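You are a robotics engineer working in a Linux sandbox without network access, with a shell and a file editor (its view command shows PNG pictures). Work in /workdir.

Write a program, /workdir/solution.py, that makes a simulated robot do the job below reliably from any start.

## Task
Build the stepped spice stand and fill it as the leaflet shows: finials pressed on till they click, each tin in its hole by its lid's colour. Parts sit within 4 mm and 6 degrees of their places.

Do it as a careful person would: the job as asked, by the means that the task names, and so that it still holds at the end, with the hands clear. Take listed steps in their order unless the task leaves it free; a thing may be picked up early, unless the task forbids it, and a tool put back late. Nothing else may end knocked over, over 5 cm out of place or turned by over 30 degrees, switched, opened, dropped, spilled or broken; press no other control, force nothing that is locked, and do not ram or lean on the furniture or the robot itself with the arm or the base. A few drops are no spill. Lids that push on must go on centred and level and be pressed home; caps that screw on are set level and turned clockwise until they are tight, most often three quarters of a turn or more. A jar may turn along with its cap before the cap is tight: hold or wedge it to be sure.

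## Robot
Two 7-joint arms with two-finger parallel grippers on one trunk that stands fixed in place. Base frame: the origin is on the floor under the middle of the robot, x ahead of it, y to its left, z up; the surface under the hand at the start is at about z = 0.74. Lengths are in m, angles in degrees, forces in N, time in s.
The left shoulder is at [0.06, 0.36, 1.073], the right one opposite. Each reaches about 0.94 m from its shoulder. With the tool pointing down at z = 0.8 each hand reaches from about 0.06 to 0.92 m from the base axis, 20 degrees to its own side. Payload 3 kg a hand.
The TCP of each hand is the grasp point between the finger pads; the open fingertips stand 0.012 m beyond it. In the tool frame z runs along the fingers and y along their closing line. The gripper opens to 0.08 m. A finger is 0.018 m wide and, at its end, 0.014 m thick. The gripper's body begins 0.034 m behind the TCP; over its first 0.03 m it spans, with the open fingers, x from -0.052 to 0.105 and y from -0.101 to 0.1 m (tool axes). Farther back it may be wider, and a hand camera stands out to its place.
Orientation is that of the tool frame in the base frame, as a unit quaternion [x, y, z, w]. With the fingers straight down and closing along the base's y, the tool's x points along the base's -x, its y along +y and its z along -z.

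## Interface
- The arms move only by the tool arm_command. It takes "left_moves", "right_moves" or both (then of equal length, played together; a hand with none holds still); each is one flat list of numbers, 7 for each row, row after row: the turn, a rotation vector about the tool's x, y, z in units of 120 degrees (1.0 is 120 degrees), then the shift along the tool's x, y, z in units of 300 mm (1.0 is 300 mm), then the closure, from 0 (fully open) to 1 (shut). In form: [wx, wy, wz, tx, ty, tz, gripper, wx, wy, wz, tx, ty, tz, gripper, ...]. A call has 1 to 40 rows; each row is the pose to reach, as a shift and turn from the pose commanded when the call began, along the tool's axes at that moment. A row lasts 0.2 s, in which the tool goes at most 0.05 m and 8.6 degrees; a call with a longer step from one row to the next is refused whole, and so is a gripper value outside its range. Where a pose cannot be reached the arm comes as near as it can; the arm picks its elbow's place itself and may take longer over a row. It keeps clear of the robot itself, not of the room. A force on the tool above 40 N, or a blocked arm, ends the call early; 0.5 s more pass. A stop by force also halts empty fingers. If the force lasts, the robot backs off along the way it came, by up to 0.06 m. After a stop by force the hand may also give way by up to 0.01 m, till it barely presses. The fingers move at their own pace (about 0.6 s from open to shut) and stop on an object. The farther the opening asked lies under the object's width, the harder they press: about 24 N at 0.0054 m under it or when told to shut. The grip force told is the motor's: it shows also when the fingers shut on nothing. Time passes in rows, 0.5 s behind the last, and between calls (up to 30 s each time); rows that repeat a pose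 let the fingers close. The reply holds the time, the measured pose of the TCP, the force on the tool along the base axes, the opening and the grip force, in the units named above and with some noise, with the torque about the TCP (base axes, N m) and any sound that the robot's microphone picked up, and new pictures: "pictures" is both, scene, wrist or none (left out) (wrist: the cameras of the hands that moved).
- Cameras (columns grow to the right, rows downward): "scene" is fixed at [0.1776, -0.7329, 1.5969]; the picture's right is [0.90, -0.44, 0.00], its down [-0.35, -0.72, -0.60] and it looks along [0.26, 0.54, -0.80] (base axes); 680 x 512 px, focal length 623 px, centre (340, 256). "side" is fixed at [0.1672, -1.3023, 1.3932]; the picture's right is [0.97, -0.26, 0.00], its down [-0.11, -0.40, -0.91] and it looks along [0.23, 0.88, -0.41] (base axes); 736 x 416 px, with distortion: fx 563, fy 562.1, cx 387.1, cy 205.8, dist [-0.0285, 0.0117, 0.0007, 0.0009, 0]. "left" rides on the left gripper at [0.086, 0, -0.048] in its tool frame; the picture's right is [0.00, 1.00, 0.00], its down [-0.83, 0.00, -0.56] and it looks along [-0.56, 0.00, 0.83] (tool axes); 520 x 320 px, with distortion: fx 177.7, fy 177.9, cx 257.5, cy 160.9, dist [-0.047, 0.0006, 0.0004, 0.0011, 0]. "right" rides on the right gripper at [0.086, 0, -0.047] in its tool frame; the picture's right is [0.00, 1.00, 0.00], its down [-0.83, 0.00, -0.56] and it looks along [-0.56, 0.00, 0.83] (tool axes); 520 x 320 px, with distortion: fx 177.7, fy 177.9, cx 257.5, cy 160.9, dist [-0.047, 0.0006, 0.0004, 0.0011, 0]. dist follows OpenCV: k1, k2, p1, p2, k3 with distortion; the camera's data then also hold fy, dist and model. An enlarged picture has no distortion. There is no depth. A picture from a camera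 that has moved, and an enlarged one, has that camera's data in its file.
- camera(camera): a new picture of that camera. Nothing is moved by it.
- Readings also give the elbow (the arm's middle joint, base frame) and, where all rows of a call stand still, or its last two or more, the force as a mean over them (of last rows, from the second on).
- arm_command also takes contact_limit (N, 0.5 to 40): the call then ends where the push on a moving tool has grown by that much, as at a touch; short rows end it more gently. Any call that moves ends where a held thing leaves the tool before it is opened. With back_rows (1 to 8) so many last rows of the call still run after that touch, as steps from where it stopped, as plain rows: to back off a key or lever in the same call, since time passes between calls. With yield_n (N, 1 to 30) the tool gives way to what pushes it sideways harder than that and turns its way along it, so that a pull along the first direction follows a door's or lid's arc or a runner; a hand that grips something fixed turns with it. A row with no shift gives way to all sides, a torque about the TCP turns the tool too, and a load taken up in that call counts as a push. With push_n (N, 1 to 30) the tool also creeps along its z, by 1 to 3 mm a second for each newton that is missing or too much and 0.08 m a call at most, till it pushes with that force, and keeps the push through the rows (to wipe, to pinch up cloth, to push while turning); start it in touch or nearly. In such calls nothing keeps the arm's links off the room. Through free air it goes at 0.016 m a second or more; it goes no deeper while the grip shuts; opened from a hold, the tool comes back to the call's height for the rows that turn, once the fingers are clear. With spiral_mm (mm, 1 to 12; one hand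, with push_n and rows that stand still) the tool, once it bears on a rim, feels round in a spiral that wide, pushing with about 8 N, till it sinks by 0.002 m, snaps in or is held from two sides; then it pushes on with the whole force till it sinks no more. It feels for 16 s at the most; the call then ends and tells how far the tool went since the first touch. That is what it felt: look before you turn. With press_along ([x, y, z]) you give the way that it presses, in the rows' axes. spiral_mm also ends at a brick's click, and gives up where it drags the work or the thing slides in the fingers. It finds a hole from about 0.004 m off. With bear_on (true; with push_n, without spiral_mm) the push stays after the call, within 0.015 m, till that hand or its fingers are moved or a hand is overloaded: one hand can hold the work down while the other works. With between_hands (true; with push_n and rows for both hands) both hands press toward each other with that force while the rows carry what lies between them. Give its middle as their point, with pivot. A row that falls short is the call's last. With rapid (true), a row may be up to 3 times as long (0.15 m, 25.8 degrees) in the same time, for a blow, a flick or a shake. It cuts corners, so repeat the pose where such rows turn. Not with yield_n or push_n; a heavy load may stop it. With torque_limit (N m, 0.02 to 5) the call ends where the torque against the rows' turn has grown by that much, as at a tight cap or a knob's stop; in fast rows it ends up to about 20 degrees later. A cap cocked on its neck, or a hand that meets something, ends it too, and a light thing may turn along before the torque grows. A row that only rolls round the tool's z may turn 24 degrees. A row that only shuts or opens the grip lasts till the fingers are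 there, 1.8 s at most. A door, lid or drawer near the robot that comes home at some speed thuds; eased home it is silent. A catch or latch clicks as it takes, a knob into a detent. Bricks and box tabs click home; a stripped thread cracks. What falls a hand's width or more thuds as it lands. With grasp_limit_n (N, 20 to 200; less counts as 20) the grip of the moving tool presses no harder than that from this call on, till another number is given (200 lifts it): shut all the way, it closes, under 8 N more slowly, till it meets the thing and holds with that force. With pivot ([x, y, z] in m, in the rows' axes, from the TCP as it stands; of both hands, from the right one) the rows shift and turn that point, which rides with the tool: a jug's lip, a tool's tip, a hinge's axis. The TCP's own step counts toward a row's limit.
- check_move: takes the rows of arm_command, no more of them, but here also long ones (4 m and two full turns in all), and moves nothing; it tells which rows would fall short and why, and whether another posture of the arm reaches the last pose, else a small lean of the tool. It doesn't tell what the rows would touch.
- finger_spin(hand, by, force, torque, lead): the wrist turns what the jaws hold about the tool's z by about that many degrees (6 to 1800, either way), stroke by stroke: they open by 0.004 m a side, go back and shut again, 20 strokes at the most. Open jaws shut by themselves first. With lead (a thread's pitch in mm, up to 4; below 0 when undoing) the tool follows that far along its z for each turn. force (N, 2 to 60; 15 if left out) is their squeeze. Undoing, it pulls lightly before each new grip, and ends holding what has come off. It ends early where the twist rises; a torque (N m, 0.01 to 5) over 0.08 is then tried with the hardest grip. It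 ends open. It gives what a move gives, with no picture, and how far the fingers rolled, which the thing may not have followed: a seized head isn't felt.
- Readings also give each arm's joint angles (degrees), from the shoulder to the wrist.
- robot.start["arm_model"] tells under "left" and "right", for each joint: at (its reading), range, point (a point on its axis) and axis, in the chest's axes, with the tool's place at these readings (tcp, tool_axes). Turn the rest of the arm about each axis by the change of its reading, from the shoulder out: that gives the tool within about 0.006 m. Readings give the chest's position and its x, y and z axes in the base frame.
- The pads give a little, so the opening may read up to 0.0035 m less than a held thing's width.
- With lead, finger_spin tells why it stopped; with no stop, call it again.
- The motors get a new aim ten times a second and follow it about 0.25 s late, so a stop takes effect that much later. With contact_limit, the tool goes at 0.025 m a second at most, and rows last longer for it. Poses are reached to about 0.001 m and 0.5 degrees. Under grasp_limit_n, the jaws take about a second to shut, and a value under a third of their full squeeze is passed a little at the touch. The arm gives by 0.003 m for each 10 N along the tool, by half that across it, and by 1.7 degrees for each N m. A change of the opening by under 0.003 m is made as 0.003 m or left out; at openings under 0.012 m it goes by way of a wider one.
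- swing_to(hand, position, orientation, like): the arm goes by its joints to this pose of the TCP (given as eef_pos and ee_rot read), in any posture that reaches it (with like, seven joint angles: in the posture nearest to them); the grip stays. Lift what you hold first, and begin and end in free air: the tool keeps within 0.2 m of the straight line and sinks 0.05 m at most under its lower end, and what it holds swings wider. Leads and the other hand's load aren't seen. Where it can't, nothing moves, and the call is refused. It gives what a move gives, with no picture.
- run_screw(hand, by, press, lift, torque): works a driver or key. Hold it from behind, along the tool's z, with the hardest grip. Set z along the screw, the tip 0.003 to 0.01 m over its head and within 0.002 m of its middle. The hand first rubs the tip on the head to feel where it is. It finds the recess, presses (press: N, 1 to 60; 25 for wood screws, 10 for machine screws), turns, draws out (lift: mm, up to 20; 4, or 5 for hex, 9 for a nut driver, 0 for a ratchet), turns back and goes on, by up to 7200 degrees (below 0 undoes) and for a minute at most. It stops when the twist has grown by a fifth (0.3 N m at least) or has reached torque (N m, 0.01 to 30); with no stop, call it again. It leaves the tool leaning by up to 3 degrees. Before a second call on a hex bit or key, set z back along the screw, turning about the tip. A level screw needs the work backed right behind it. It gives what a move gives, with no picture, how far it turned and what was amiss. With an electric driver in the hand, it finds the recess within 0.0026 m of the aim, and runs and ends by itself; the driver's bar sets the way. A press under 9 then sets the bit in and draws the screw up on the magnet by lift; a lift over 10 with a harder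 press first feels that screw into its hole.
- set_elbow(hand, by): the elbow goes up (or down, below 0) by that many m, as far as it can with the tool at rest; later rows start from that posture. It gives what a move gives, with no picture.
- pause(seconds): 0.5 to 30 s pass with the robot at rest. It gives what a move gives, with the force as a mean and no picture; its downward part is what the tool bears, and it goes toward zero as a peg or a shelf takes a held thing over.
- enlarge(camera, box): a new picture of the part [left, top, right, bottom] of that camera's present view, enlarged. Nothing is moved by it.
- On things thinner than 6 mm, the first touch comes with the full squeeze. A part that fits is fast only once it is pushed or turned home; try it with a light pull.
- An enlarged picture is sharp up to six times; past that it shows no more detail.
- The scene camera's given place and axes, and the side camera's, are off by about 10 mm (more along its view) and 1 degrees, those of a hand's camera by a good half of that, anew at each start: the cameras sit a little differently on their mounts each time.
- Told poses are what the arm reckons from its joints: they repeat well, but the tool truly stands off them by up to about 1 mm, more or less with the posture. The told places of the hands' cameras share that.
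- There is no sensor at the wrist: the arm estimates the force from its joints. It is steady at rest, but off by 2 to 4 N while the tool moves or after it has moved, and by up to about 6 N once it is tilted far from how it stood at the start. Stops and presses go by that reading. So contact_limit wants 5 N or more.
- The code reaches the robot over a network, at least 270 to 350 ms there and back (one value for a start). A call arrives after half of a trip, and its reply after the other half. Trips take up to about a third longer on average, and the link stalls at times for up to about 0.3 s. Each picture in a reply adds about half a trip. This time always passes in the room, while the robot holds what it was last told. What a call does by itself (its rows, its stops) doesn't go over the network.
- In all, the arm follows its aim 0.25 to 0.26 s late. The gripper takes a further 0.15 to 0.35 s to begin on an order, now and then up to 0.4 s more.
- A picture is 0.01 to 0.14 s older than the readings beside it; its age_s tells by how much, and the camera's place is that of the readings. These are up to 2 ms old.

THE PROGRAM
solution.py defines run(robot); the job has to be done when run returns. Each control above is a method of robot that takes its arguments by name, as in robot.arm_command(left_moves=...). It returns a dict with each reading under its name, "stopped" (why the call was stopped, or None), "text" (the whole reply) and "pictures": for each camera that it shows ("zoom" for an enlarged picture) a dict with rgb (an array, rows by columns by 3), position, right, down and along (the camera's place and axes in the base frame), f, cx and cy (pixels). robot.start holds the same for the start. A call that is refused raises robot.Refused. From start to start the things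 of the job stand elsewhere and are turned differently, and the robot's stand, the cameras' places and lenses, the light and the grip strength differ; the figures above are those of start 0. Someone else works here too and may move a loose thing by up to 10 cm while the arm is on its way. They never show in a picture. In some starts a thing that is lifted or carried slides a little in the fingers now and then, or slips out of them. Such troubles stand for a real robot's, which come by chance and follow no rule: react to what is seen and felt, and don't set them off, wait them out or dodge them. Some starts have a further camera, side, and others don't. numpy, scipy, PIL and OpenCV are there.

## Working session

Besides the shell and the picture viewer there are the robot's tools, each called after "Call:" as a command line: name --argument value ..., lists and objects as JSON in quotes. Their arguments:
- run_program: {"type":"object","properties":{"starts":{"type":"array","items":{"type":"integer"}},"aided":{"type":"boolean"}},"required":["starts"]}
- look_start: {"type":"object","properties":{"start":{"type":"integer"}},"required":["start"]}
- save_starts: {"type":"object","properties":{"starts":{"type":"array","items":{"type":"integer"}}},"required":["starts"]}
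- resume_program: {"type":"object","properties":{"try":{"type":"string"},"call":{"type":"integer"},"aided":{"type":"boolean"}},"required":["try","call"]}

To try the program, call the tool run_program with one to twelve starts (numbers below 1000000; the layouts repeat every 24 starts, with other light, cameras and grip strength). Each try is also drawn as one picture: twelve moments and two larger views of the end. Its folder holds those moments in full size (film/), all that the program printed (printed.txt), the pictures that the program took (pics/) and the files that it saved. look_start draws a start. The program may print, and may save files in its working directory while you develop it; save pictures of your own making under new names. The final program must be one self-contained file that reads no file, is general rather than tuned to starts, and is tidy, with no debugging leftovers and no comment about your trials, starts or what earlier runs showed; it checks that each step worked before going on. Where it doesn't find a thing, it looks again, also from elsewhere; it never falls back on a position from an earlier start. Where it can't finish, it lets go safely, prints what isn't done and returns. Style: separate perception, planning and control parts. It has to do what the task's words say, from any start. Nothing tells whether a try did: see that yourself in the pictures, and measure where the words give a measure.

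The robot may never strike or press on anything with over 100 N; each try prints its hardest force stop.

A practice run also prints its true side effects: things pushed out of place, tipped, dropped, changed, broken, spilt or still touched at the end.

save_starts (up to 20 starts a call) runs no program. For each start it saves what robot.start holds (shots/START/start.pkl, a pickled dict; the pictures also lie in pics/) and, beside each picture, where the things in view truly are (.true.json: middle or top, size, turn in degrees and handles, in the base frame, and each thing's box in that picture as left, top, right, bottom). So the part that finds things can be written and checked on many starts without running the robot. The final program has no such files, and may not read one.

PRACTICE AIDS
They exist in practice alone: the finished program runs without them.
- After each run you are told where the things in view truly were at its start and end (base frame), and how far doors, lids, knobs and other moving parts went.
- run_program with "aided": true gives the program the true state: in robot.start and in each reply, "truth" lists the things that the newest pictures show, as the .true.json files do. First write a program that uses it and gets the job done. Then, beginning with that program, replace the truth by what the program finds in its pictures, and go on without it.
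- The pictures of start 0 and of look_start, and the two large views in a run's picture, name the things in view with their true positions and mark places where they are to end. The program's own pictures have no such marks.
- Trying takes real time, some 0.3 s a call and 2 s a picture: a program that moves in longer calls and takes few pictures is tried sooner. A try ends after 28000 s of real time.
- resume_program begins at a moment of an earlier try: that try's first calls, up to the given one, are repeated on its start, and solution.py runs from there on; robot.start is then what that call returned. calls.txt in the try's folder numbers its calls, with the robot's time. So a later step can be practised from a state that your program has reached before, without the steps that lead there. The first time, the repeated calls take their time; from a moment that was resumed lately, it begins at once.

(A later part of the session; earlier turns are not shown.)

```bash
cd /workdir && wc -l dev/src/*.py dev/*.py && cat dev/build.sh && cat dev/trace.py
```

```text
   105 dev/src/00_geometry.py
   246 dev/src/10_models.py
   207 dev/src/20_vision.py
   255 dev/src/30_search.py
   220 dev/src/40_planning.py
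   102 dev/src/50_control.py
   227 dev/src/60_job.py
    49 dev/base0.py
    23 dev/e1.py
    26 dev/e2.py
    53 dev/e3.py
    20 dev/e4.py
    17 dev/m1.py
    40 dev/m2.py
    62 dev/m3.py
    80 dev/meas.py
    42 dev/off.py
    16 dev/show.py
    25 dev/t1.py
    18 dev/t10.py
    21 dev/t2.py
    18 dev/t3.py
    24 dev/t4.py
    29 dev/t5.py
    16 dev/t6.py
    13 dev/t7.py
     8 dev/t8.py
    14 dev/t9.py
    60 dev/trace.py
  2036 total
#!/bin/sh
# build.sh [extra files]: dev build with trace; build.sh final: clean build
cd /workdir/dev
if [ "$1" = final ]; then cat src/*.py > ../solution.py; else cat src/*.py trace.py "$@" > ../solution.py; fi
python3 -m py_compile ../solution.py && wc -l ../solution.py


# ---- development trace (not part of the final file) ----
import pickle, time, traceback, os
np.set_printoptions(precision=2,suppress=True,linewidth=200)
_log=open('trace.txt','w');_T=[0.0];_N=[0,0];_J=[None]
def say(*a): print(f'{_T[0]:6.1f} c{_N[0]}',*a,file=_log,flush=True)
def tw(T): return np.r_[place_of(T)*1e3,turn_vector(T)]
class Spy:
    def __init__(s,r): s.r=r;s.start=r.start;s.Refused=r.Refused
    def __getattr__(s,n):
        def f(**k):
            d=getattr(s.r,n)(**k);_N[0]+=1;_T[0]=d.get('t',_T[0])
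            if n!='enlarge':
                a=k.get('hand') or('left' if 'left_moves' in k else 'right');m=k.get(a+'_moves',[0]*7)
                extra=[l for l in d['text'].splitlines() if not l.startswith(('t:','left_','right_','chest'))]
                say('  ',n[:3],a[0],len(m)//7,np.array(m[-4:-1])*300,{x:y for x,y in k.items() if 'moves' not in x} or '','->',np.array(d.get(a+'_eef_pos',[0]))*1e3,'F',d.get(a+'_wrist_force'),'w',d.get(a+'_gripper_width'),d.get(a+'_grip_force'),*extra)
            return d
        return f
SH={s.name:s for s in(PLINTH,SIDE,RISER,RAIL,FINIAL,TIN,LEAFLET)}
_V=[]
def snap(tag,views=None):
    """save the newest view with the present beliefs"""
    j=_J[0];os.makedirs('dbg',exist_ok=True)
    for v in views or _V[-1:]:
        _N[1]+=1
        pickle.dump(dict(jpg=cv2.imencode('.png',v.rgb)[1],f=v.focal,c=v.centre,tool=v.tool,mount=v.eye.mount,cor=v.eye.correction,opening=v.opening,things=[(t.shape.name,t.pose,t.colour,t in j.scene.stand) for t in j.scene.things],mat=j.scene.mat and (j.scene.mat.shape.boxes,j.scene.mat.pose)),open(f'dbg/{_N[1]:03d}_{tag}.pkl','wb'))
def hook(cls,name,after=None,before=None):
    f=getattr(cls,name)
    def g(s,*a,**k):
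        b=before(s,*a) if before else None
        try: r=f(s,*a,**k)
        except Trouble as e:
            if not hasattr(e,'told'): e.told=1;say('TROUBLE',name,e);snap('trouble')
            raise
        if after: after(s,r,b,*a)
        return r
    setattr(cls,name,g)
def _look(s,v,b,*a): v.opening=s.opening;_V.append(v);del _V[:-30]
hook(Hand,'look',_look)
def _survey(s,r,b):
    say('SURVEY',{sh.name:s.scene.missing(sh) for sh in s.scene.KIT if s.scene.missing(sh)},*[tw(h.eye.correction) for h in s.hands.values()],'cpu',round(time.process_time()));snap('survey',_V)
hook(Job,'survey',_survey)
def _sight(s,r,b,hand,seat,*a):
    t=hand.load.thing;g=seat.goal(s.plinth)
    say('sight',seat.name,'slid',tw(hand.load.pose@inverse(b[0])),'stand',tw(inverse(b[1])@s.plinth.pose)[[0,1,2,5]],'goal',tw(inverse(b[2])@g)[[0,1,2,5]],'off',tw(inverse(g)@nearest_alike(t.pose,t.shape,g)),'cr',round(credit(t,_V[-1:],s.scene.things),2),round(edge_support(s.scene.stand,_V[-1:],s.scene.things)[0],2),f'#{_N[1]+1}');snap('sight')
hook(Job,'sight',_sight,lambda s,h,seat,*a:(h.load.pose,s.plinth.pose,seat.goal(s.plinth)))
def _take(s,r,b,plan,*a): say('TOOK',plan.thing.name,'moved',tw(inverse(b)@plan.thing.pose),f'#{_N[1]+1}');snap('take')
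hook(Job,'take',_take,lambda s,p,*a:(say('TAKE',p.thing.name,p.arm.name,round(p.cost,1),place_of(p.grip.pose)*1e3,*[round(heading_of(x@FINGERS_DOWN)) for x in(p.take,p.leave)]),p.thing.pose)[1])
def _seated(s,r,b,hand,seat,t):
    g=s.plinth.pose@seat.pose;say('SEATED',seat.name,r,tw(inverse(g)@nearest_alike(t.pose,t.shape,g)),round(credit(t,_V[-1:],s.scene.things),2),f'#{_N[1]+1}','cpu',round(time.process_time()));snap('seated')
hook(Job,'seated',_seated)
def _ins(s,r,b,hand,seat,*a):
    t=hand.load.thing;g=seat.goal(s.plinth);say('INSERTED',seat.name,tw(inverse(g)@nearest_alike(t.pose,t.shape,g)))
hook(Job,'insert',_ins)
def run(robot):
    j=_J[0]=Job(Spy(robot))
    try: j.run()
    except Exception as e: say(traceback.format_exc());print('EXC',repr(e))
    say('END',sum(s.thing is not None for s in j.seats));print('seated',sum(s.thing is not None for s in j.seats),'t',_T[0],'cpu',round(time.process_time()))
```

```bash
cd /workdir && cat dev/src/00_geometry.py dev/src/10_models.py
```

```text
"""Build the stepped spice stand and fill it as its leaflet shows.

The file has six parts: geometry, models of the things, perception, planning, control and the job.
Poses are 4 x 4 matrices in the base frame; lengths are in metres and angles in degrees.
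"""
from dataclasses import dataclass, field
from functools import cache, cached_property
from itertools import product

import cv2
import numpy as np
from scipy.optimize import linear_sum_assignment
from scipy.spatial.transform import Rotation

# ======================================================================================
# Geometry
# ======================================================================================

MM = 0.001
UP = np.array([0.0, 0.0, 1.0])


def frame(position=(0, 0, 0), rotation=None):
    pose = np.eye(4)
    pose[:3, 3] = position
    if rotation is not None:
        pose[:3, :3] = rotation
    return pose


def shift(x=0.0, y=0.0, z=0.0):
    return frame((x, y, z))


def turn(x=0.0, y=0.0, z=0.0):
    """The pose that turns by the rotation vector (x, y, z)."""
    return frame(rotation=Rotation.from_rotvec([x, y, z], degrees=True).as_matrix())


def inverse(pose):
    return frame(-pose[:3, :3].T @ pose[:3, 3], pose[:3, :3].T)


def transform(pose, points):
    return np.asarray(points) @ pose[:3, :3].T + pose[:3, 3]


def place_of(pose):
    return pose[:3, 3]


def turn_vector(pose):
    return Rotation.from_matrix(pose[:3, :3]).as_rotvec(degrees=True)


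def norm(vectors):
    return np.linalg.norm(vectors, axis=-1)


def unit(vectors):
    return vectors / np.maximum(norm(vectors), 1e-12)[..., None]


def wrap(angle, period=360.0):
    return (angle + period / 2) % period - period / 2


def bearing(vector):
    return float(np.degrees(np.arctan2(vector[1], vector[0])))


def angle_between(a, b):
    return float(np.degrees(np.arccos(np.clip(unit(a) @ unit(b), -1, 1))))


def swing(a, b):
    """The least turn that takes direction a to direction b."""
    return turn(*unit(np.cross(a, b)) * angle_between(a, b))


def lean_of(pose):
    return angle_between(pose[:3, 2], UP)


def heading_of(pose):
    """The turn about the vertical that remains once the pose is set level."""
    return bearing((swing(pose[:3, 2], UP) @ pose)[:3, 0])


def levelled(pose):
    return frame(place_of(pose)) @ turn(z=heading_of(pose))


def pose_gap(a, b):
    """Distance and angle between two poses."""
    return norm(place_of(a) - place_of(b)), norm(turn_vector(inverse(a) @ b))


FINGERS_DOWN = turn(y=180)


def tool_pose(position, heading, tilt=0.0):
    """Fingers down, the hand's camera looking towards `heading`; `tilt` raises the camera's side."""
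    return frame(position) @ turn(z=heading) @ turn(y=tilt) @ FINGERS_DOWN


# ======================================================================================
# Models of the things (their figures in millimetres)
# ======================================================================================

def spaced(low, high, step):
    """The middles of equal pieces of a span, none longer than `step`."""
    count = max(1, int(np.ceil((high - low) / step)))
    return low + (np.arange(count) + 0.5) * (high - low) / count


def outline(x0, x1, y0, y1, z):
    corners = [(x0, y0, z), (x1, y0, z), (x1, y1, z), (x0, y1, z)]
    return list(zip(corners, corners[1:] + corners[:1]))


def box_edges(x0, x1, y0, y1, z0, z1):
    uprights = [((x, y, z0), (x, y, z1)) for x in (x0, x1) for y in (y0, y1)]
    return outline(x0, x1, y0, y1, z0) + outline(x0, x1, y0, y1, z1) + uprights


class Shape:
    """A rigid thing: the solids that it fills and the edges that a camera sees on it.

    boxes: (x0, x1, y0, y1, z0, z1); rods and bores: upright (x, y, radius, z0, z1);
    balls: (z, radius); lines: pairs of points; rings: level circles (x, y, z, radius).
    `period` is the turn about z after which it looks the same, 0 for a round thing.
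    `skin` names its colour, which it has all over or within the box `patch`.
    """

    def __init__(self, name, skin, period, boxes=(), rods=(), balls=(), bores=(), lines=(), rings=(), step=4.0,
                 patch=(-999, 999) * 3):
        self.name, self.skin, self.period, self.step = name, skin, period, step * MM
        self.boxes, self.rods, self.balls, self.bores, self.lines, self.rings, self.patch = (
            np.array(items, float) * MM for items in (boxes, rods, balls, bores, lines, rings, patch))
        ends = [(b[0::2], b[1::2]) for b in self.boxes]
        ends += [((x - r, y - r, z0), (x + r, y + r, z1)) for x, y, r, z0, z1 in self.rods]
        ends += [((-r, -r, z - r), (r, r, z + r)) for z, r in self.balls]
        self.low, self.high = np.min(ends, axis=(0, 1)), np.max(ends, axis=(0, 1))
        self.middle = (self.low + self.high) / 2
        self.radius = norm(self.high - self.low) / 2
        self.corners = np.array(list(product(*zip(self.low, self.high))))
        self.box_corners = np.array([corner for low, high in ends for corner in product(*zip(low, high))])

    @cached_property
    def creases(self):
        """Points and directions along the edges that don't depend on the viewpoint."""
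        points, ways = [np.empty((0, 3))], [np.empty((0, 3))]
        for a, b in self.lines:
            along = spaced(0, norm(b - a), self.step)[:, None]
            points.append(a + along * unit(b - a))
            ways.append(np.tile(unit(b - a), (len(along), 1)))
        for x, y, z, r in self.rings:
            t = spaced(0, 2 * np.pi, min(self.step / r, 0.5))
            points.append(np.c_[x + r * np.cos(t), y + r * np.sin(t), np.full(len(t), z)])
            ways.append(np.c_[-np.sin(t), np.cos(t), 0 * t])
        return np.vstack(points), np.vstack(ways)

    def contour(self, eye):
        """Points and directions along all edges and outlines as seen from `eye`, hidden or not."""
        points, ways = [self.creases[0]], [self.creases[1]]
        for x, y, r, z0, z1 in self.rods:
            offset = eye[:2] - (x, y)
            if norm(offset) > 1.5 * r:
                z = spaced(z0, z1, min(self.step, 2.5 * MM))
                for t in np.radians(bearing(offset)) + np.arccos(r / norm(offset)) * np.array([1, -1]):
                    points.append(np.c_[0 * z + x + r * np.cos(t), 0 * z + y + r * np.sin(t), z])
                    ways.append(np.tile(UP, (len(z), 1)))
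        for z, r in self.balls:
            sight = eye - z * UP
            near = min(r / norm(sight), 0.9)
            a = unit(np.cross(sight, [0.3, 0.9, 0.1]))
            b = np.cross(unit(sight), a)
            t = spaced(0, 2 * np.pi, self.step / r)[:, None]
            rim = z * UP + r * near * unit(sight) + r * np.sqrt(1 - near ** 2) * (np.cos(t) * a + np.sin(t) * b)
            free = ~self.hides(rim, 2 * rim - eye, 0.3 * MM)
            points.append(rim[free])
            ways.append((np.cos(t) * b - np.sin(t) * a)[free])
        return np.vstack(points), np.vstack(ways)

    @cached_property
    def surface(self):
        """Points spread over the outside."""
        step, points = 1.5 * self.step, []
        for box in self.boxes:
            spans = [spaced(box[2 * i], box[2 * i + 1], step) for i in range(3)]
            for i in range(3):
                points += product(*spans[:i], box[2 * i:2 * i + 2], *spans[i + 1:])
        for x, y, r, z0, z1 in self.rods:
            circle = [(np.cos(t), np.sin(t)) for t in spaced(0, 2 * np.pi, min(step / r, 1.0))]
            points += [(x + r * c, y + r * s, z) for c, s in circle for z in spaced(z0, z1, step)]
            points += [(x + k * r * c, y + k * r * s, z) for c, s in circle for k in (0.4, 0.8) for z in (z0, z1)]
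        for z, r in self.balls:
            points += list(z * UP + r * unit(np.array(list(product(spaced(-1, 1, 0.5), repeat=3)))))
        points = np.array(points)
        return points[np.abs(self.distance(points)) < 0.2 * MM]

    @cached_property
    def skin_points(self):
        points = self.surface[((self.surface >= self.patch[0::2]) & (self.surface <= self.patch[1::2])).all(axis=1)]
        return np.random.default_rng(0).permutation(points)[:300]

    def distance(self, points):
        """Signed distance of points from the solid, below zero inside."""
        def outside(excess):
            return norm(np.maximum(excess, 0)) + np.minimum(excess.max(axis=1), 0)

        def from_rod(x, y, r, z0, z1):
            return outside(np.c_[norm(points[:, :2] - (x, y)) - r, np.maximum(z0 - points[:, 2], points[:, 2] - z1)])

        gaps = [outside(np.maximum(box[0::2] - points, points - box[1::2])) for box in self.boxes]
        gaps += [from_rod(*rod) for rod in self.rods]
        gaps += [norm(points - z * UP) - r for z, r in self.balls]
        return np.max([np.min(gaps, axis=0)] + [-from_rod(*bore) for bore in self.bores], axis=0)

    def hides(self, points, eye, shrink):
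        """Which points lie behind the solid, taken `shrink` smaller all round, as seen from `eye`."""
        rays = eye - points + 1e-12
        hidden = np.zeros(len(points), bool)

        def crosses(enter, leave):
            return (enter < leave) & (leave > 0) & (enter < 1)

        def through_round(offset, ray, r):
            a, b = (ray * ray).sum(axis=1), (offset * ray).sum(axis=1)
            root = np.sqrt(np.maximum(b * b - a * ((offset * offset).sum(axis=1) - r * r), 0))
            return (-b - root) / a, (-b + root) / a

        for box in self.boxes:
            t0, t1 = (box[0::2] + shrink - points) / rays, (box[1::2] - shrink - points) / rays
            hidden |= crosses(np.minimum(t0, t1).max(axis=1), np.maximum(t0, t1).min(axis=1))
        for x, y, r, z0, z1 in self.rods:
            enter, leave = through_round(points[:, :2] - (x, y), rays[:, :2], r - shrink)
            t0, t1 = (z0 + shrink - points[:, 2]) / rays[:, 2], (z1 - shrink - points[:, 2]) / rays[:, 2]
            hidden |= crosses(np.maximum(enter, np.minimum(t0, t1)), np.minimum(leave, np.maximum(t0, t1)))
        for z, r in self.balls:
            hidden |= crosses(*through_round(points - z * UP, rays, r - shrink))
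        return hidden


# The stand's frame: origin under the plinth's middle, x towards the high step, y along the rails.
PLINTH_TOP, SLOT_FLOOR, SLOT_Y, ROW_X, RISER_PIN_Y, RISER_PIN = 20, 8, 137, 31, 76.5, 14
LOW_STEP, HIGH_STEP, SIDE_PIN, RISER_HEIGHT, RAIL_HEIGHT, TIN_HEIGHT = 42, 77, 18, 35, 9, 80
HOLE_YS = (102, 51, 0, -51, -102)
FINIAL_BALL, TIN_RADIUS = 15, 18.3
TABLE_Z, MAT_Z = 0.740, 0.752

PLINTH = Shape(
    "plinth", "wood", 360,
    boxes=[(-75, 75, -160, 160, 0, PLINTH_TOP)],
    rods=[(ROW_X, y, 4, PLINTH_TOP, PLINTH_TOP + RISER_PIN) for y in (-RISER_PIN_Y, RISER_PIN_Y)],
    lines=box_edges(-75, 75, -160, 160, 0, PLINTH_TOP)
    + [line for y in (-SLOT_Y, SLOT_Y) for line in outline(-62.8, 62.8, y - 8.8, y + 8.8, PLINTH_TOP)],
    rings=[(ROW_X, y, PLINTH_TOP + RISER_PIN - 0.3, 3.8) for y in (-RISER_PIN_Y, RISER_PIN_Y)], step=5)

SIDE = Shape(
    "stepped side", "wood", 360,
    boxes=[(-62, 62, -8, 8, 0, LOW_STEP), (0, 62, -8, 8, 0, HIGH_STEP)],
    rods=[(-ROW_X, 0, 4, LOW_STEP, LOW_STEP + SIDE_PIN), (ROW_X, 0, 4, HIGH_STEP, HIGH_STEP + SIDE_PIN)],
    lines=outline(-61.8, 61.8, -8, 8, 0) + outline(-61.8, 0, -8, 8, LOW_STEP) + outline(0, 61.8, -8, 8, HIGH_STEP)
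    + [((x, y, z0), (x, y, z1)) for y in (-8, 8)
       for x, z0, z1 in ((-61.8, 0, LOW_STEP), (0, LOW_STEP, HIGH_STEP), (61.8, 0, HIGH_STEP))],
    rings=[(-ROW_X, 0, LOW_STEP + SIDE_PIN - 0.4, 3.9), (ROW_X, 0, HIGH_STEP + SIDE_PIN - 0.4, 3.9)], step=3)

RISER = Shape(
    "riser block", "wood", 180,
    boxes=[(-28, 28, -126, 126, 0, RISER_HEIGHT)],
    bores=[(0, y, 4.6, -20, 60) for y in (-RISER_PIN_Y, RISER_PIN_Y)],
    lines=box_edges(-28, 28, -126, 126, 0, RISER_HEIGHT),
    rings=[(0, y, z, 4.6) for y in (-RISER_PIN_Y, RISER_PIN_Y) for z in (0, RISER_HEIGHT)])

RAIL_HOLES = [(y, 19) for y in HOLE_YS] + [(-SLOT_Y, 4.55), (SLOT_Y, 4.55)]
RAIL = Shape(
    "holed rail", "wood", 180,
    boxes=[(-28, 28, -149, 149, 0, RAIL_HEIGHT)],
    bores=[(0, y, r, -30, 40) for y, r in RAIL_HOLES],
    lines=box_edges(-28, 28, -149, 149, 0, RAIL_HEIGHT),
    rings=[(0, y, z, r) for y, r in RAIL_HOLES for z in (0, RAIL_HEIGHT)])

FINIAL = Shape(
    "finial", "dark wood", 0,
    rods=[(0, 0, 8.65, 0, 11)], balls=[(FINIAL_BALL, 9.45)], rings=[(0, 0, 0, 8.65)], step=1.5,
    patch=(-10, 10, -10, 10, 20, 30))

TIN = Shape(
    "tin", "label", 0,
    rods=[(0, 0, 18.2, 0, TIN_HEIGHT)],
    rings=[(0, 0, 0.2, 17.95), (0, 0, 79.8, 18.05)] + [(0, 0, z, TIN_RADIUS) for z in (12.6, 17.5, 54.5, 62.6, 65.7)],
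    step=3, patch=(-20, 20, -20, 20, 19, 53))

# The leaflet's frame lies in the middle of its picture of the stand from above, which is drawn to this scale.
DRAWN = 0.457
LEAFLET = Shape(
    "leaflet", "wood", 360,
    boxes=[(-48, 249, -109, 311, -7, 0)],
    lines=outline(*DRAWN * np.array([-75, 75, -160, 160]), 0),
    rings=[(DRAWN * x, DRAWN * y, 0, DRAWN * TIN_RADIUS) for x in (-ROW_X, ROW_X) for y in HOLE_YS],
    step=4, patch=(-32, 32, -71, 71, -1, 1))


@dataclass(eq=False)
class Thing:
    shape: Shape
    pose: np.ndarray
    colour: str = ""

    @property
    def name(self):
        return f"{self.colour} {self.shape.name}".strip()

    @property
    def middle(self):
        return transform(self.pose, self.shape.middle)

    @property
    def corners(self):
        return transform(self.pose, self.shape.corners)

    @property
    def surface(self):
        return transform(self.pose, self.shape.surface)

    def distance(self, points):
        return self.shape.distance(transform(inverse(self.pose), points))

    def hides(self, points, eye, shrink):
        back = inverse(self.pose)
        return self.shape.hides(transform(back, points), transform(back, eye), shrink)


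@cache
def gripper_shape(opening_mm, whole):
    """The hand in its tool frame: body and fingers and, if `whole`, also plug, camera and wrist."""
    boxes = [(-22, 22, -103, 103, -45, -34), (-31, 31, -104, 104, -125, -45)]
    if whole:
        boxes += [(-55, -30, -17, 17, -100, -40), (68, 110, -16, 16, -82, -36), (30, 70, -8, 8, -105, -70),
                  (-48, 48, -48, 48, -230, -105)]
    for x, inner, outer, z0, z1 in ((9, 0, 15, -6, 12), (10, 0, 20, -12, -6), (12, 8, 27, -34, -12)):
        a, b = opening_mm / 2 + inner, opening_mm / 2 + outer
        boxes += [(-x, x, a, b, z0, z1), (-x, x, -b, -a, z0, z1)]
    return Shape("gripper", "", 360, boxes=boxes)


def gripper(pose, opening, whole=True):
    return Thing(gripper_shape(round(opening / MM), whole), pose)
```

```bash
cd /workdir && cat dev/src/20_vision.py
```

```text
# ======================================================================================
# Perception: pictures, and fitting models to their edges
# ======================================================================================

def camera_pose(picture):
    axes = np.column_stack([picture["right"], picture["down"], picture["along"]])
    return frame(picture["position"], Rotation.from_matrix(axes).as_matrix())


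def chroma(rgb):
    """Colour without brightness: the logarithms of red and of blue over green."""
    logs = np.log(np.asarray(rgb, np.float32) + 6)
    return np.stack([logs[..., 0] - logs[..., 1], logs[..., 2] - logs[..., 1]], axis=-1)


@dataclass(eq=False)
class Eye:
    """A hand's camera: its told mount, and how its true mount and its colours differ from that."""
    mount: np.ndarray
    correction: np.ndarray = field(default_factory=frame)
    cast: np.ndarray = field(default_factory=lambda: np.zeros(2))


class View:
    """An enlarged picture from a hand's camera."""

    def __init__(self, picture, eye, tcp, opening):
        self.rgb, self.eye = picture["rgb"], eye
        self.focal, self.centre = picture["f"], np.array([picture["cx"], picture["cy"]]) - 0.5
        self.tool = frame(tcp, (camera_pose(picture) @ inverse(eye.mount))[:3, :3])
        self.gripper = gripper(self.tool, opening, whole=False)

    @property
    def pose(self):
        return self.tool @ self.eye.mount @ self.eye.correction

    @cached_property
    def smooth(self):
        return cv2.GaussianBlur(self.rgb.astype(np.float32), (0, 0), 0.7)

    @cached_property
    def coarse(self):
        return cv2.GaussianBlur(self.smooth, (0, 0), self.focal / 400)

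    @cached_property
    def slopes(self):
        return [cv2.Sobel(self.smooth, -1, dx, 1 - dx, ksize=3, scale=1 / 8) for dx in (1, 0)]

    @cached_property
    def grain(self):
        """The slope from which on a change of colour counts as an edge."""
        return max(2.0, 1.5 * float(np.median(np.hypot(*map(norm, self.slopes)))))

    def project(self, points):
        """Pixels and depths of points, and which of them fall into the picture."""
        local = transform(inverse(self.pose), points)
        depth = np.maximum(local[..., 2], 0.01)
        pixels = self.focal * local[..., :2] / depth[..., None] + self.centre
        within = (pixels > 3).all(axis=-1) & (pixels < np.array(self.rgb.shape[1::-1]) - 4).all(axis=-1)
        return pixels, depth, within & (local[..., 2] > 0.01)

    def sees(self, points, thing, others):
        """Which of a thing's points are in the picture and not hidden by it, by others or by the hand."""
        seen, eye = self.project(points)[2], place_of(self.pose)
        blockers = [(thing, 0.3 * MM), (self.gripper, -0.5 * MM)] + [(other, 0.1 * MM) for other in others]
        sight = thing.middle - eye
        for rank, (blocker, shrink) in enumerate(blockers):
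            offset = blocker.middle - eye
            miss = norm(offset - np.clip(offset @ sight / (sight @ sight), 0, 1) * sight)
            if seen.any() and miss < blocker.shape.radius + thing.shape.radius and (rank == 0 or blocker is not thing):
                seen[seen] = ~blocker.hides(points[seen], eye, shrink)
        return seen

    def mask(self, things):
        """The pixels that the hand and the things' boxes cover."""
        mask = np.zeros(self.rgb.shape[:2], np.uint8)
        for thing in [self.gripper, *things]:
            for box in thing.shape.boxes:
                corners = np.array(list(product(*(box.reshape(3, 2) + (-2 * MM, 2 * MM)))))
                pixels = self.project(transform(thing.pose, corners))[0]
                cv2.fillConvexPoly(mask, cv2.convexHull(pixels.round().astype(np.int32)), 255)
        return mask

    @staticmethod
    def sample(image, pixels):
        grid = np.atleast_3d(pixels) if pixels.ndim == 3 else pixels[None]
        values = cv2.remap(image, grid.astype(np.float32), None, cv2.INTER_LINEAR, borderMode=cv2.BORDER_REPLICATE)
        return values if pixels.ndim == 3 else values[0]

    def edges_across(self, pixels, normals, reach):
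        """Offsets and strengths (0 to 1) of the edges that cross each normal within `reach` pixels."""
        step = 0.5 if reach < 8 else 1.0
        offsets = step * np.arange(-int(reach / step) - 2, int(reach / step) + 3)
        ways = np.c_[-normals[:, 1], normals[:, 0]]
        line = pixels[:, None] + offsets[:, None] * normals[:, None]
        gx, gy = (sum(self.sample(slope, line + k * ways[:, None]) for k in (-1.5, 0, 1.5)) / 3 for slope in self.slopes)
        across = norm(gx * normals[:, 0, None, None] + gy * normals[:, 1, None, None])
        along = norm(gx * ways[:, 0, None, None] + gy * ways[:, 1, None, None])
        before, here, after = across[:, :-2], across[:, 1:-1], across[:, 2:]
        peak = (here > before) & (here >= after)
        place = offsets[1:-1] + step * np.clip(0.5 * (before - after) / np.minimum(before - 2 * here + after, -1e-6), -1, 1)
        sharp = np.maximum(here - 1.5 * along[:, 1:-1], 0)
        strongest = cv2.dilate(here, np.ones((1, int(6 / step) + 1), np.uint8)) + 1e-6
        return place, peak * sharp ** 2 / (sharp ** 2 + self.grain ** 2) * np.minimum(2 * here / strongest, 1) ** 2


class Trace:
    """A thing's visible contour in one view, with the picture's edges near it."""

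    def __init__(self, thing, view, others, blur):
        points, ways = thing.shape.contour(transform(inverse(thing.pose), place_of(view.pose)))
        points, ways = transform(thing.pose, points), ways @ thing.pose[:3, :3].T
        pixels, depth, _ = view.project(points)
        strides = (view.project(points + 0.1 * MM * ways)[0] - pixels) * thing.shape.step / (0.1 * MM)
        seen = view.sees(points, thing, others)
        self.view, self.points, self.count = view, points[seen], int(seen.sum())
        if self.count:
            self.normals = unit(strides[seen]) @ [[0, 1], [-1, 0]]
            self.weight = np.minimum(norm(strides[seen]) / 3, 1)
            self.blur = np.clip(blur * view.focal / depth[seen], 0.6, 30)
            self.offsets, self.strengths = view.edges_across(pixels[seen], self.normals, 2.5 * self.blur.max())

    def rates(self):
        """How far each point moves along its normal, in pixels, for a metre along the base's axes."""
        pose = self.view.pose
        local = transform(inverse(pose), self.points)
        rates = np.c_[self.normals, -(self.normals * local[:, :2]).sum(axis=1) / local[:, 2]]
        return (rates * self.view.focal / local[:, 2:]) @ pose[:3, :3].T

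    def jacobian(self, axes):
        """Pixel motion for a shift along and a turn (radians) about the given axes."""
        rates = self.rates()
        return np.c_[rates @ axes[:3, :3], np.cross(self.points - place_of(axes), rates) @ axes[:3, :3]]

    def pull(self, moved):
        """Where the nearby edges draw each point, and how firmly, once the points have moved so far."""
        share = self.strengths * np.exp(-0.5 * ((self.offsets - moved[:, None]) / self.blur[:, None]) ** 2)
        total = share.sum(axis=1) + 1e-9
        return (share * self.offsets).sum(axis=1) / total, self.weight * total / (total + 0.15) / (2 * self.blur) ** 2

    def matches(self):
        return (self.strengths * (np.abs(self.offsets) < np.maximum(self.blur, 1.2)[:, None])).max(axis=1)


@dataclass
class Group:
    """Things that move as one in a fit, within `spread` (3 shifts in mm, 3 turns) along `axes`."""
    things: list
    spread: tuple
    axes: np.ndarray = None


def stiffness(spread):
    return 1 / np.r_[np.array(spread[:3]) * MM, np.radians(spread[3:])] ** 2


def small_motion(twist):
    return frame(twist[:3]) @ turn(*np.degrees(twist[3:]))


def fit(groups, views, others, blur, eye=None):
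    """Move the groups, and with `eye` that camera's mount, till their contours lie on the pictures' edges.

    `blur` is about how far off they may be; it is narrowed step by step.
    """
    members = [thing for group in groups for thing in group.things]
    scene = members + [other for other in others if other not in members]
    axes = [frame(group.things[0].middle) if group.axes is None else group.axes for group in groups]
    springs = np.concatenate([stiffness(group.spread) for group in groups] + [stiffness((6, 6, 12, 1, 1, 1))])
    total = np.zeros(len(springs))
    for width in np.r_[np.geomspace(blur, 0.25 * MM, 2 + int(np.log(blur / (0.25 * MM)) / 0.55)), 0.2 * MM]:
        traces, rows = [], []
        for k, group in enumerate(groups):
            for thing, view in product(group.things, views):
                trace = Trace(thing, view, scene, width)
                if trace.count:
                    row = np.zeros((trace.count, len(springs)))
                    row[:, 6 * k:6 * k + 6] = trace.jacobian(axes[k])
                    if view.eye is eye:
                        row[:, -6:] = -trace.jacobian(view.pose)
                    traces.append(trace)
                    rows.append(row)
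        step = np.zeros(len(springs))
        for _ in range(5):
            matrix, vector = np.diag(springs), -springs * total
            for trace, row in zip(traces, rows):
                target, firmness = trace.pull(row @ step)
                matrix = matrix + row.T @ (row * firmness[:, None])
                vector = vector + row.T @ (target * firmness)
            step = np.linalg.solve(matrix, vector)
        total += step
        for k, group in enumerate(groups):
            motion = small_motion(step[6 * k:6 * k + 6])
            for thing in group.things:
                thing.pose = axes[k] @ motion @ inverse(axes[k]) @ thing.pose
            axes[k] = frame(place_of(axes[k] @ motion), axes[k][:3, :3])
        if eye:
            eye.correction = eye.correction @ small_motion(step[-6:])


def edge_support(things, views, others, slack=0.6 * MM):
    """The share of the things' visible contour that lies on edges, and how many points that is."""
    traces = [trace for thing, view in product(things, views) if (trace := Trace(thing, view, others, slack)).count]
    count = sum(trace.weight.sum() for trace in traces)
    return sum(trace.weight @ trace.matches() for trace in traces) / max(count, 1e-9), count
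```

```bash
cd /workdir && cat dev/src/30_search.py
```

```text
# ======================================================================================
# Perception: finding things, their colours and the ground
# ======================================================================================

# Colours as (red over green, blue over green, brightness), all logarithms; skins also have a spread.
SKINS = {
    "wood": ((0.27, -0.41, 4.6), (0.2, 0.22, 1.8)),
    "dark wood": ((0.27, -0.19, 4.1), (0.21, 0.2, 0.8)),
    "label": ((0.08, -0.16, 4.9), (0.15, 0.17, 1.2)),
    "mat": ((-0.27, -0.06, 4.3), (0.17, 0.17, 1.2)),
}
LIDS = {
    "green": (-0.44, -0.60, 4.2), "brown": (0.22, -0.19, 4.5), "red": (0.73, -0.09, 4.6), "teal": (-0.75, -0.08, 4.4),
    "blue": (-0.13, 0.37, 4.6), "orange": (0.56, -0.56, 4.6), "yellow": (0.18, -1.15, 4.8), "black": (0.01, -0.04, 4.15),
    "white": (0.03, -0.07, 5.15), "purple": (0.35, 0.37, 4.5),
}
CELL, LAYER, WAYS = 2.5 * MM, 6 * MM, 12
LIKELY, SURE = 0.5, 0.68

# The ways in which a thing may rest, the usual one first, each with the span of headings that differ.
RESTS = {
    PLINTH: [(frame(), 180)],
    SIDE: [(frame(), 360), (turn(x=90), 360), (turn(x=-90), 360)],
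    RISER: [(frame(), 180), (turn(y=14), 360)],
    RAIL: [(frame(), 180)],
    FINIAL: [(frame(), 0), (turn(x=88), 360)],
    TIN: [(frame(), 0), (turn(x=90), 360)],
    LEAFLET: [(turn(y=-60), 90)],
}


def tint(rgb):
    rgb = np.asarray(rgb, np.float32)
    return np.concatenate([chroma(rgb), np.log(rgb.mean(axis=-1, keepdims=True) + 6)], axis=-1)


def likeness(tints, skin):
    middle, spread = SKINS[skin]
    return 1 / (1 + norm((tints - np.float32(middle)) / np.float32(spread)) ** 6)


def tints_on(points, thing, views, others):
    seen = [(view, points[view.sees(points, thing, others)]) for view in views]
    return np.vstack([np.empty((0, 3))] + [tint(view.sample(view.smooth, view.project(p)[0])) for view, p in seen if len(p)])


def lid_tint(tin, views, others):
    points = TIN.surface[TIN.surface[:, 2] > 67 * MM]
    tints = tints_on(transform(tin.pose, points), tin, views, others)
    return np.median(tints, axis=0) if len(tints) > 5 else None


def name_colours(tints, colours):
    """A different colour for each tint, the likeliest all in all, and how far each is from its colour."""
    misses = norm((np.reshape(tints, (-1, 1, 3)) - np.reshape([LIDS[colour] for colour in colours], (-1, 3))) * (1, 1, 0.4))
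    rows, columns = linear_sum_assignment(misses ** 2)
    return [colours[k] for k in columns], misses[rows, columns]


def credit(thing, views, others):
    """From 0 to 1, how well the pictures bear a thing out by its edges and its skin."""
    support, count = edge_support([thing], views, others)
    tints = tints_on(transform(thing.pose, thing.shape.skin_points), thing, views, others)
    skin = (likeness(tints, thing.shape.skin).sum() + 2) / (len(tints) + 2)
    return support * min(1.0, skin / 0.5) * min(1.0, count / 12)


def overlap(a, b):
    """How deep two things lie in one another."""
    if norm(a.middle - b.middle) > a.shape.radius + b.shape.radius:
        return 0.0
    return max(0.0, -a.distance(np.vstack([b.surface, b.middle])).min(), -b.distance(np.vstack([a.surface, a.middle])).min())


@cache
def stencil(shape, rest):
    """A resting thing seen from above: its pose, points on its edges with their bearings, points on its skin."""
    thing = Thing(shape, RESTS[shape][rest][0] @ frame(-shape.creases[0].mean(axis=0)))
    thing.pose = shift(z=-thing.surface[:, 2].min()) @ thing.pose
    eye = np.array([0.001, 0.002, 10.0])
    points, ways = shape.contour(transform(inverse(thing.pose), eye))
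    points, ways = transform(thing.pose, points), ways @ thing.pose[:3, :3].T
    gaps = points[None] - points[:, None]
    covered = ((norm(gaps[..., :2]) < 0.7 * shape.step + 0.8 * MM) & (gaps[..., 2] > 4 * MM)).any(axis=1)
    keep = ~covered & ~thing.hides(points, eye, 0.4 * MM) & (abs(ways[:, 2]) < 0.8)
    points, bearings = points[keep], np.degrees(np.arctan2(ways[keep, 1], ways[keep, 0]))
    skin = transform(thing.pose, shape.skin_points)
    skin = skin[~thing.hides(skin + MM * UP, eye, 0.1 * MM) & (thing.distance(skin + MM * UP) > 0.3 * MM)]
    few = np.random.default_rng(0).permutation(len(points))[:64]
    return thing.pose, points[few], bearings[few], skin[:20]


class TopView:
    """Several views laid over each other on level planes, where whatever lies in a plane comes out sharp."""

    def __init__(self, views, middle, half, ignored=()):
        self.views, self.masks, self.layers = views, [view.mask(ignored) for view in views], {}
        spans = [np.arange(m - h, m + h, CELL) for m, h in zip(middle, half)]
        self.grid = np.stack(np.meshgrid(*spans, indexing="ij"), axis=-1)

    def pictures(self, z):
        """Each view's colours on the plane at height z, and where it sees that plane."""
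        for view, mask in zip(self.views, self.masks):
            pixels, _, within = view.project(np.dstack([self.grid, np.full(self.grid.shape[:2], z)]))
            seen = cv2.erode((within & (view.sample(mask, pixels) == 0)).astype(np.uint8), np.ones((3, 3)))
            yield view.sample(view.coarse, pixels), seen.astype(np.float32)

    def layer(self, z):
        """Maps of the plane nearest to z: one for each bearing of an edge, one for each skin."""
        level = round(z / LAYER)
        if level not in self.layers:
            sums, weight = 0.0, 0.3
            for rgb, seen in self.pictures(level * LAYER):
                gx, gy = (cv2.Sobel(np.log(rgb + 10), -1, dy, 1 - dy, ksize=3, scale=1 / 8) for dy in (0, 1))
                xx, yy, xy = (gx * gx).sum(axis=2), (gy * gy).sum(axis=2), (gx * gy).sum(axis=2)
                ridge = (xx + yy) / (cv2.dilate(xx + yy, np.ones((5, 5))) + 1e-6)
                maps = [np.sqrt(ridge) * part / (xx + yy + 0.012) for part in (yy - xx, -2 * xy)]
                sums = sums + seen * np.array(maps + [likeness(tint(rgb), skin) for skin in SKINS])
                weight = weight + seen
            cos, sin, *skins = sums / weight
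            doubled = np.linspace(0, 2 * np.pi, WAYS, endpoint=False).tolist()
            self.layers[level] = [cos * np.cos(t).item() + sin * np.sin(t).item() for t in doubled], dict(zip(SKINS, skins))
        return self.layers[level]

    def gather(self, maps, offsets):
        """The mean of the maps, each read at its offset from every cell."""
        total, size = np.zeros(self.grid.shape[:2], np.float32), self.grid.shape[:2]
        for source, cells in zip(maps, np.round(offsets[:, :2] / CELL).astype(int)):
            into = tuple(slice(max(0, -c), max(0, n - max(0, c))) for c, n in zip(cells, size))
            total[into] += source[tuple(slice(max(0, c), max(0, n + min(0, c))) for c, n in zip(cells, size))]
        return total / len(offsets)

    def guesses(self, shape, rest, ground, most):
        """The likeliest poses, with their scores, of a thing that rests so at the height `ground`."""
        pose, points, bearings, skin = stencil(shape, rest)
        span = RESTS[shape][rest][1]
        headings = spaced(-span / 2, span / 2, min(np.degrees(1.6 * CELL / norm(points[:, :2]).max()), 15))
        best, which = np.zeros(self.grid.shape[:2], np.float32), np.zeros(self.grid.shape[:2])
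        for heading in headings:
            ways = np.round((bearings + heading) * WAYS / 180).astype(int) % WAYS
            score = self.gather([self.layer(ground + p[2])[0][k] for p, k in zip(points, ways)], transform(turn(z=heading), points))
            if len(skin):
                maps = [self.layer(ground + p[2])[1][shape.skin] for p in skin]
                score *= 0.2 + 0.8 * self.gather(maps, transform(turn(z=heading), skin))
            which[score > best] = heading
            best = np.maximum(best, score)
        peaks = np.argwhere((best == cv2.dilate(best, np.ones((7, 7)))) & (best > 0.08))
        peaks = sorted(map(tuple, peaks), key=lambda cell: -best[cell])[:most]
        return [(best[cell], shift(*self.grid[cell], ground) @ turn(z=which[cell]) @ pose) for cell in peaks]


def find_mat(views, middle, half):
    """The mat, as the rectangle round all that has its colour."""
    top = TopView(views, middle, half)
    green = (top.layer(MAT_Z)[1]["mat"] > 0.45).astype(np.uint8)
    count, labels, sizes, _ = cv2.connectedComponentsWithStats(cv2.morphologyEx(green, cv2.MORPH_OPEN, np.ones((2, 2))))
    if count < 2:
        return None
    areas = sizes[1:, cv2.CC_STAT_AREA]
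    points = top.grid[np.isin(labels, 1 + np.flatnonzero(areas > 0.04 * areas.max()))]
    (x, y), (a, b), heading = cv2.minAreaRect((points / MM).astype(np.float32))
    shape = Shape("mat", "mat", 180, boxes=[(-a / 2, a / 2, -b / 2, b / 2, (TABLE_Z - MAT_Z) / MM, 0)])
    return Thing(shape, shift(x * MM, y * MM, MAT_Z) @ turn(z=heading))


def read_leaflet(leaflet, views):
    """The lids' colours in the leaflet's picture, back row first, each row from the left; None if unclear."""
    ring = np.array([(np.cos(t), np.sin(t), 0) for t in range(8)]) * 10
    tints = []
    for x, y in product((ROW_X, -ROW_X), HOLE_YS):
        seen = tints_on(transform(leaflet.pose, (ring + (x, y, 0)) * DRAWN * MM), leaflet, views, [])
        if not len(seen):
            return None
        tints.append(np.median(seen, axis=0))
    colours, misses = name_colours(tints, list(LIDS))
    return colours if misses.max() < 0.6 else None


class Scene:
    """What is known of the things on the table. `stand` holds the plinth and what is seated on it."""

    KIT = {PLINTH: 1, LEAFLET: 1, RAIL: 2, SIDE: 2, RISER: 1, TIN: 10, FINIAL: 4}

    def __init__(self):
        self.things, self.stand, self.mat = [], [], None

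    def others(self, *things):
        return [other for other in self.things if other not in things]

    def loose(self, *shapes):
        return [thing for thing in self.others(*self.stand) if thing.shape in shapes]

    def missing(self, shape):
        return self.KIT[shape] - sum(thing.shape is shape for thing in self.things)

    def inside_mat(self, points):
        """How far within the mat's edge points lie, seen from above."""
        local = transform(inverse(self.mat.pose), np.atleast_2d(points))
        return (self.mat.shape.high[:2] - abs(local[:, :2])).min(axis=1)

    def may_rest(self, thing, ground):
        if self.mat is None:
            return ground == MAT_Z
        inside = self.inside_mat(thing.middle)[0]
        return inside > -12 * MM if ground == MAT_Z else inside < 8 * MM

    def looseness(self, thing):
        """How freely a resting thing may move in a fit: it is level unless it lies across the mat's edge."""
        inside = self.inside_mat(thing.corners) if self.mat else np.ones(1)
        level = inside.min() > 0 or inside.max() < 0 or (thing.shape.period == 0 and lean_of(thing.pose) < 20)
        return (6, 6, 0.7, 0.3, 0.3, 5) if level else (6, 6, 5, 8, 8, 5)

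    def settle(self, thing, views, blur):
        """Fit a resting thing to the views, and tell how well they bear it out."""
        fit([Group([thing], self.looseness(thing))], views, self.things, blur)
        return credit(thing, views, self.things)

    def weigh(self, thing, views, blur):
        """The better of a guess and, where its ends differ, the same turned end for end."""
        twins = [thing]
        if thing.shape in (SIDE, PLINTH) or thing.shape.period == 0 and lean_of(thing.pose) > 45:
            twins.append(Thing(thing.shape, frame(thing.middle) @ turn(z=180) @ frame(-thing.middle) @ thing.pose))
        return max(((self.settle(twin, views, blur), twin) for twin in twins), key=lambda pair: pair[0])

    def find(self, shape, top, blur=3 * MM):
        """Add those things of a shape that are missing and that the top view shows."""
        wanted, tried = self.missing(shape), []

        def sure():
            return [thing for worth, thing in tried if worth > SURE]

        for rest in range(len(RESTS[shape])):
            if len(sure()) >= wanted:
                break
            guesses = [(score, Thing(shape, pose), ground) for ground in (MAT_Z, TABLE_Z)
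                       for score, pose in top.guesses(shape, rest, ground, 40)]
            most = len(tried) + wanted - len(sure()) + 4
            for _, thing, ground in sorted(guesses, key=lambda guess: -guess[0]):
                if len(tried) < most and self.may_rest(thing, ground):
                    if all(overlap(thing, other) < 5 * MM for other in self.things + sure()):
                        tried.append(self.weigh(thing, top.views, blur))
        for worth, thing in sorted(tried, key=lambda pair: -pair[0]):
            if worth > LIKELY and self.missing(shape) and all(overlap(thing, other) < 3 * MM for other in self.things):
                self.things.append(thing)
        self.tried = tried

    def name_tins(self, views):
        """Give the tins that have no colour yet one of those that are left; forget those that fit none."""
        tints = {tin: lid_tint(tin, views, self.things) for tin in self.loose(TIN) if not tin.colour}
        seen = [tin for tin in tints if tints[tin] is not None]
        left = [colour for colour in LIDS if all(thing.colour != colour for thing in self.things)]
        for tin, colour, miss in zip(seen, *name_colours([tints[tin] for tin in seen], left)):
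            tin.colour = colour if miss < 0.45 else ""
        self.things = [thing for thing in self.things if thing.colour or thing.shape is not TIN]
```

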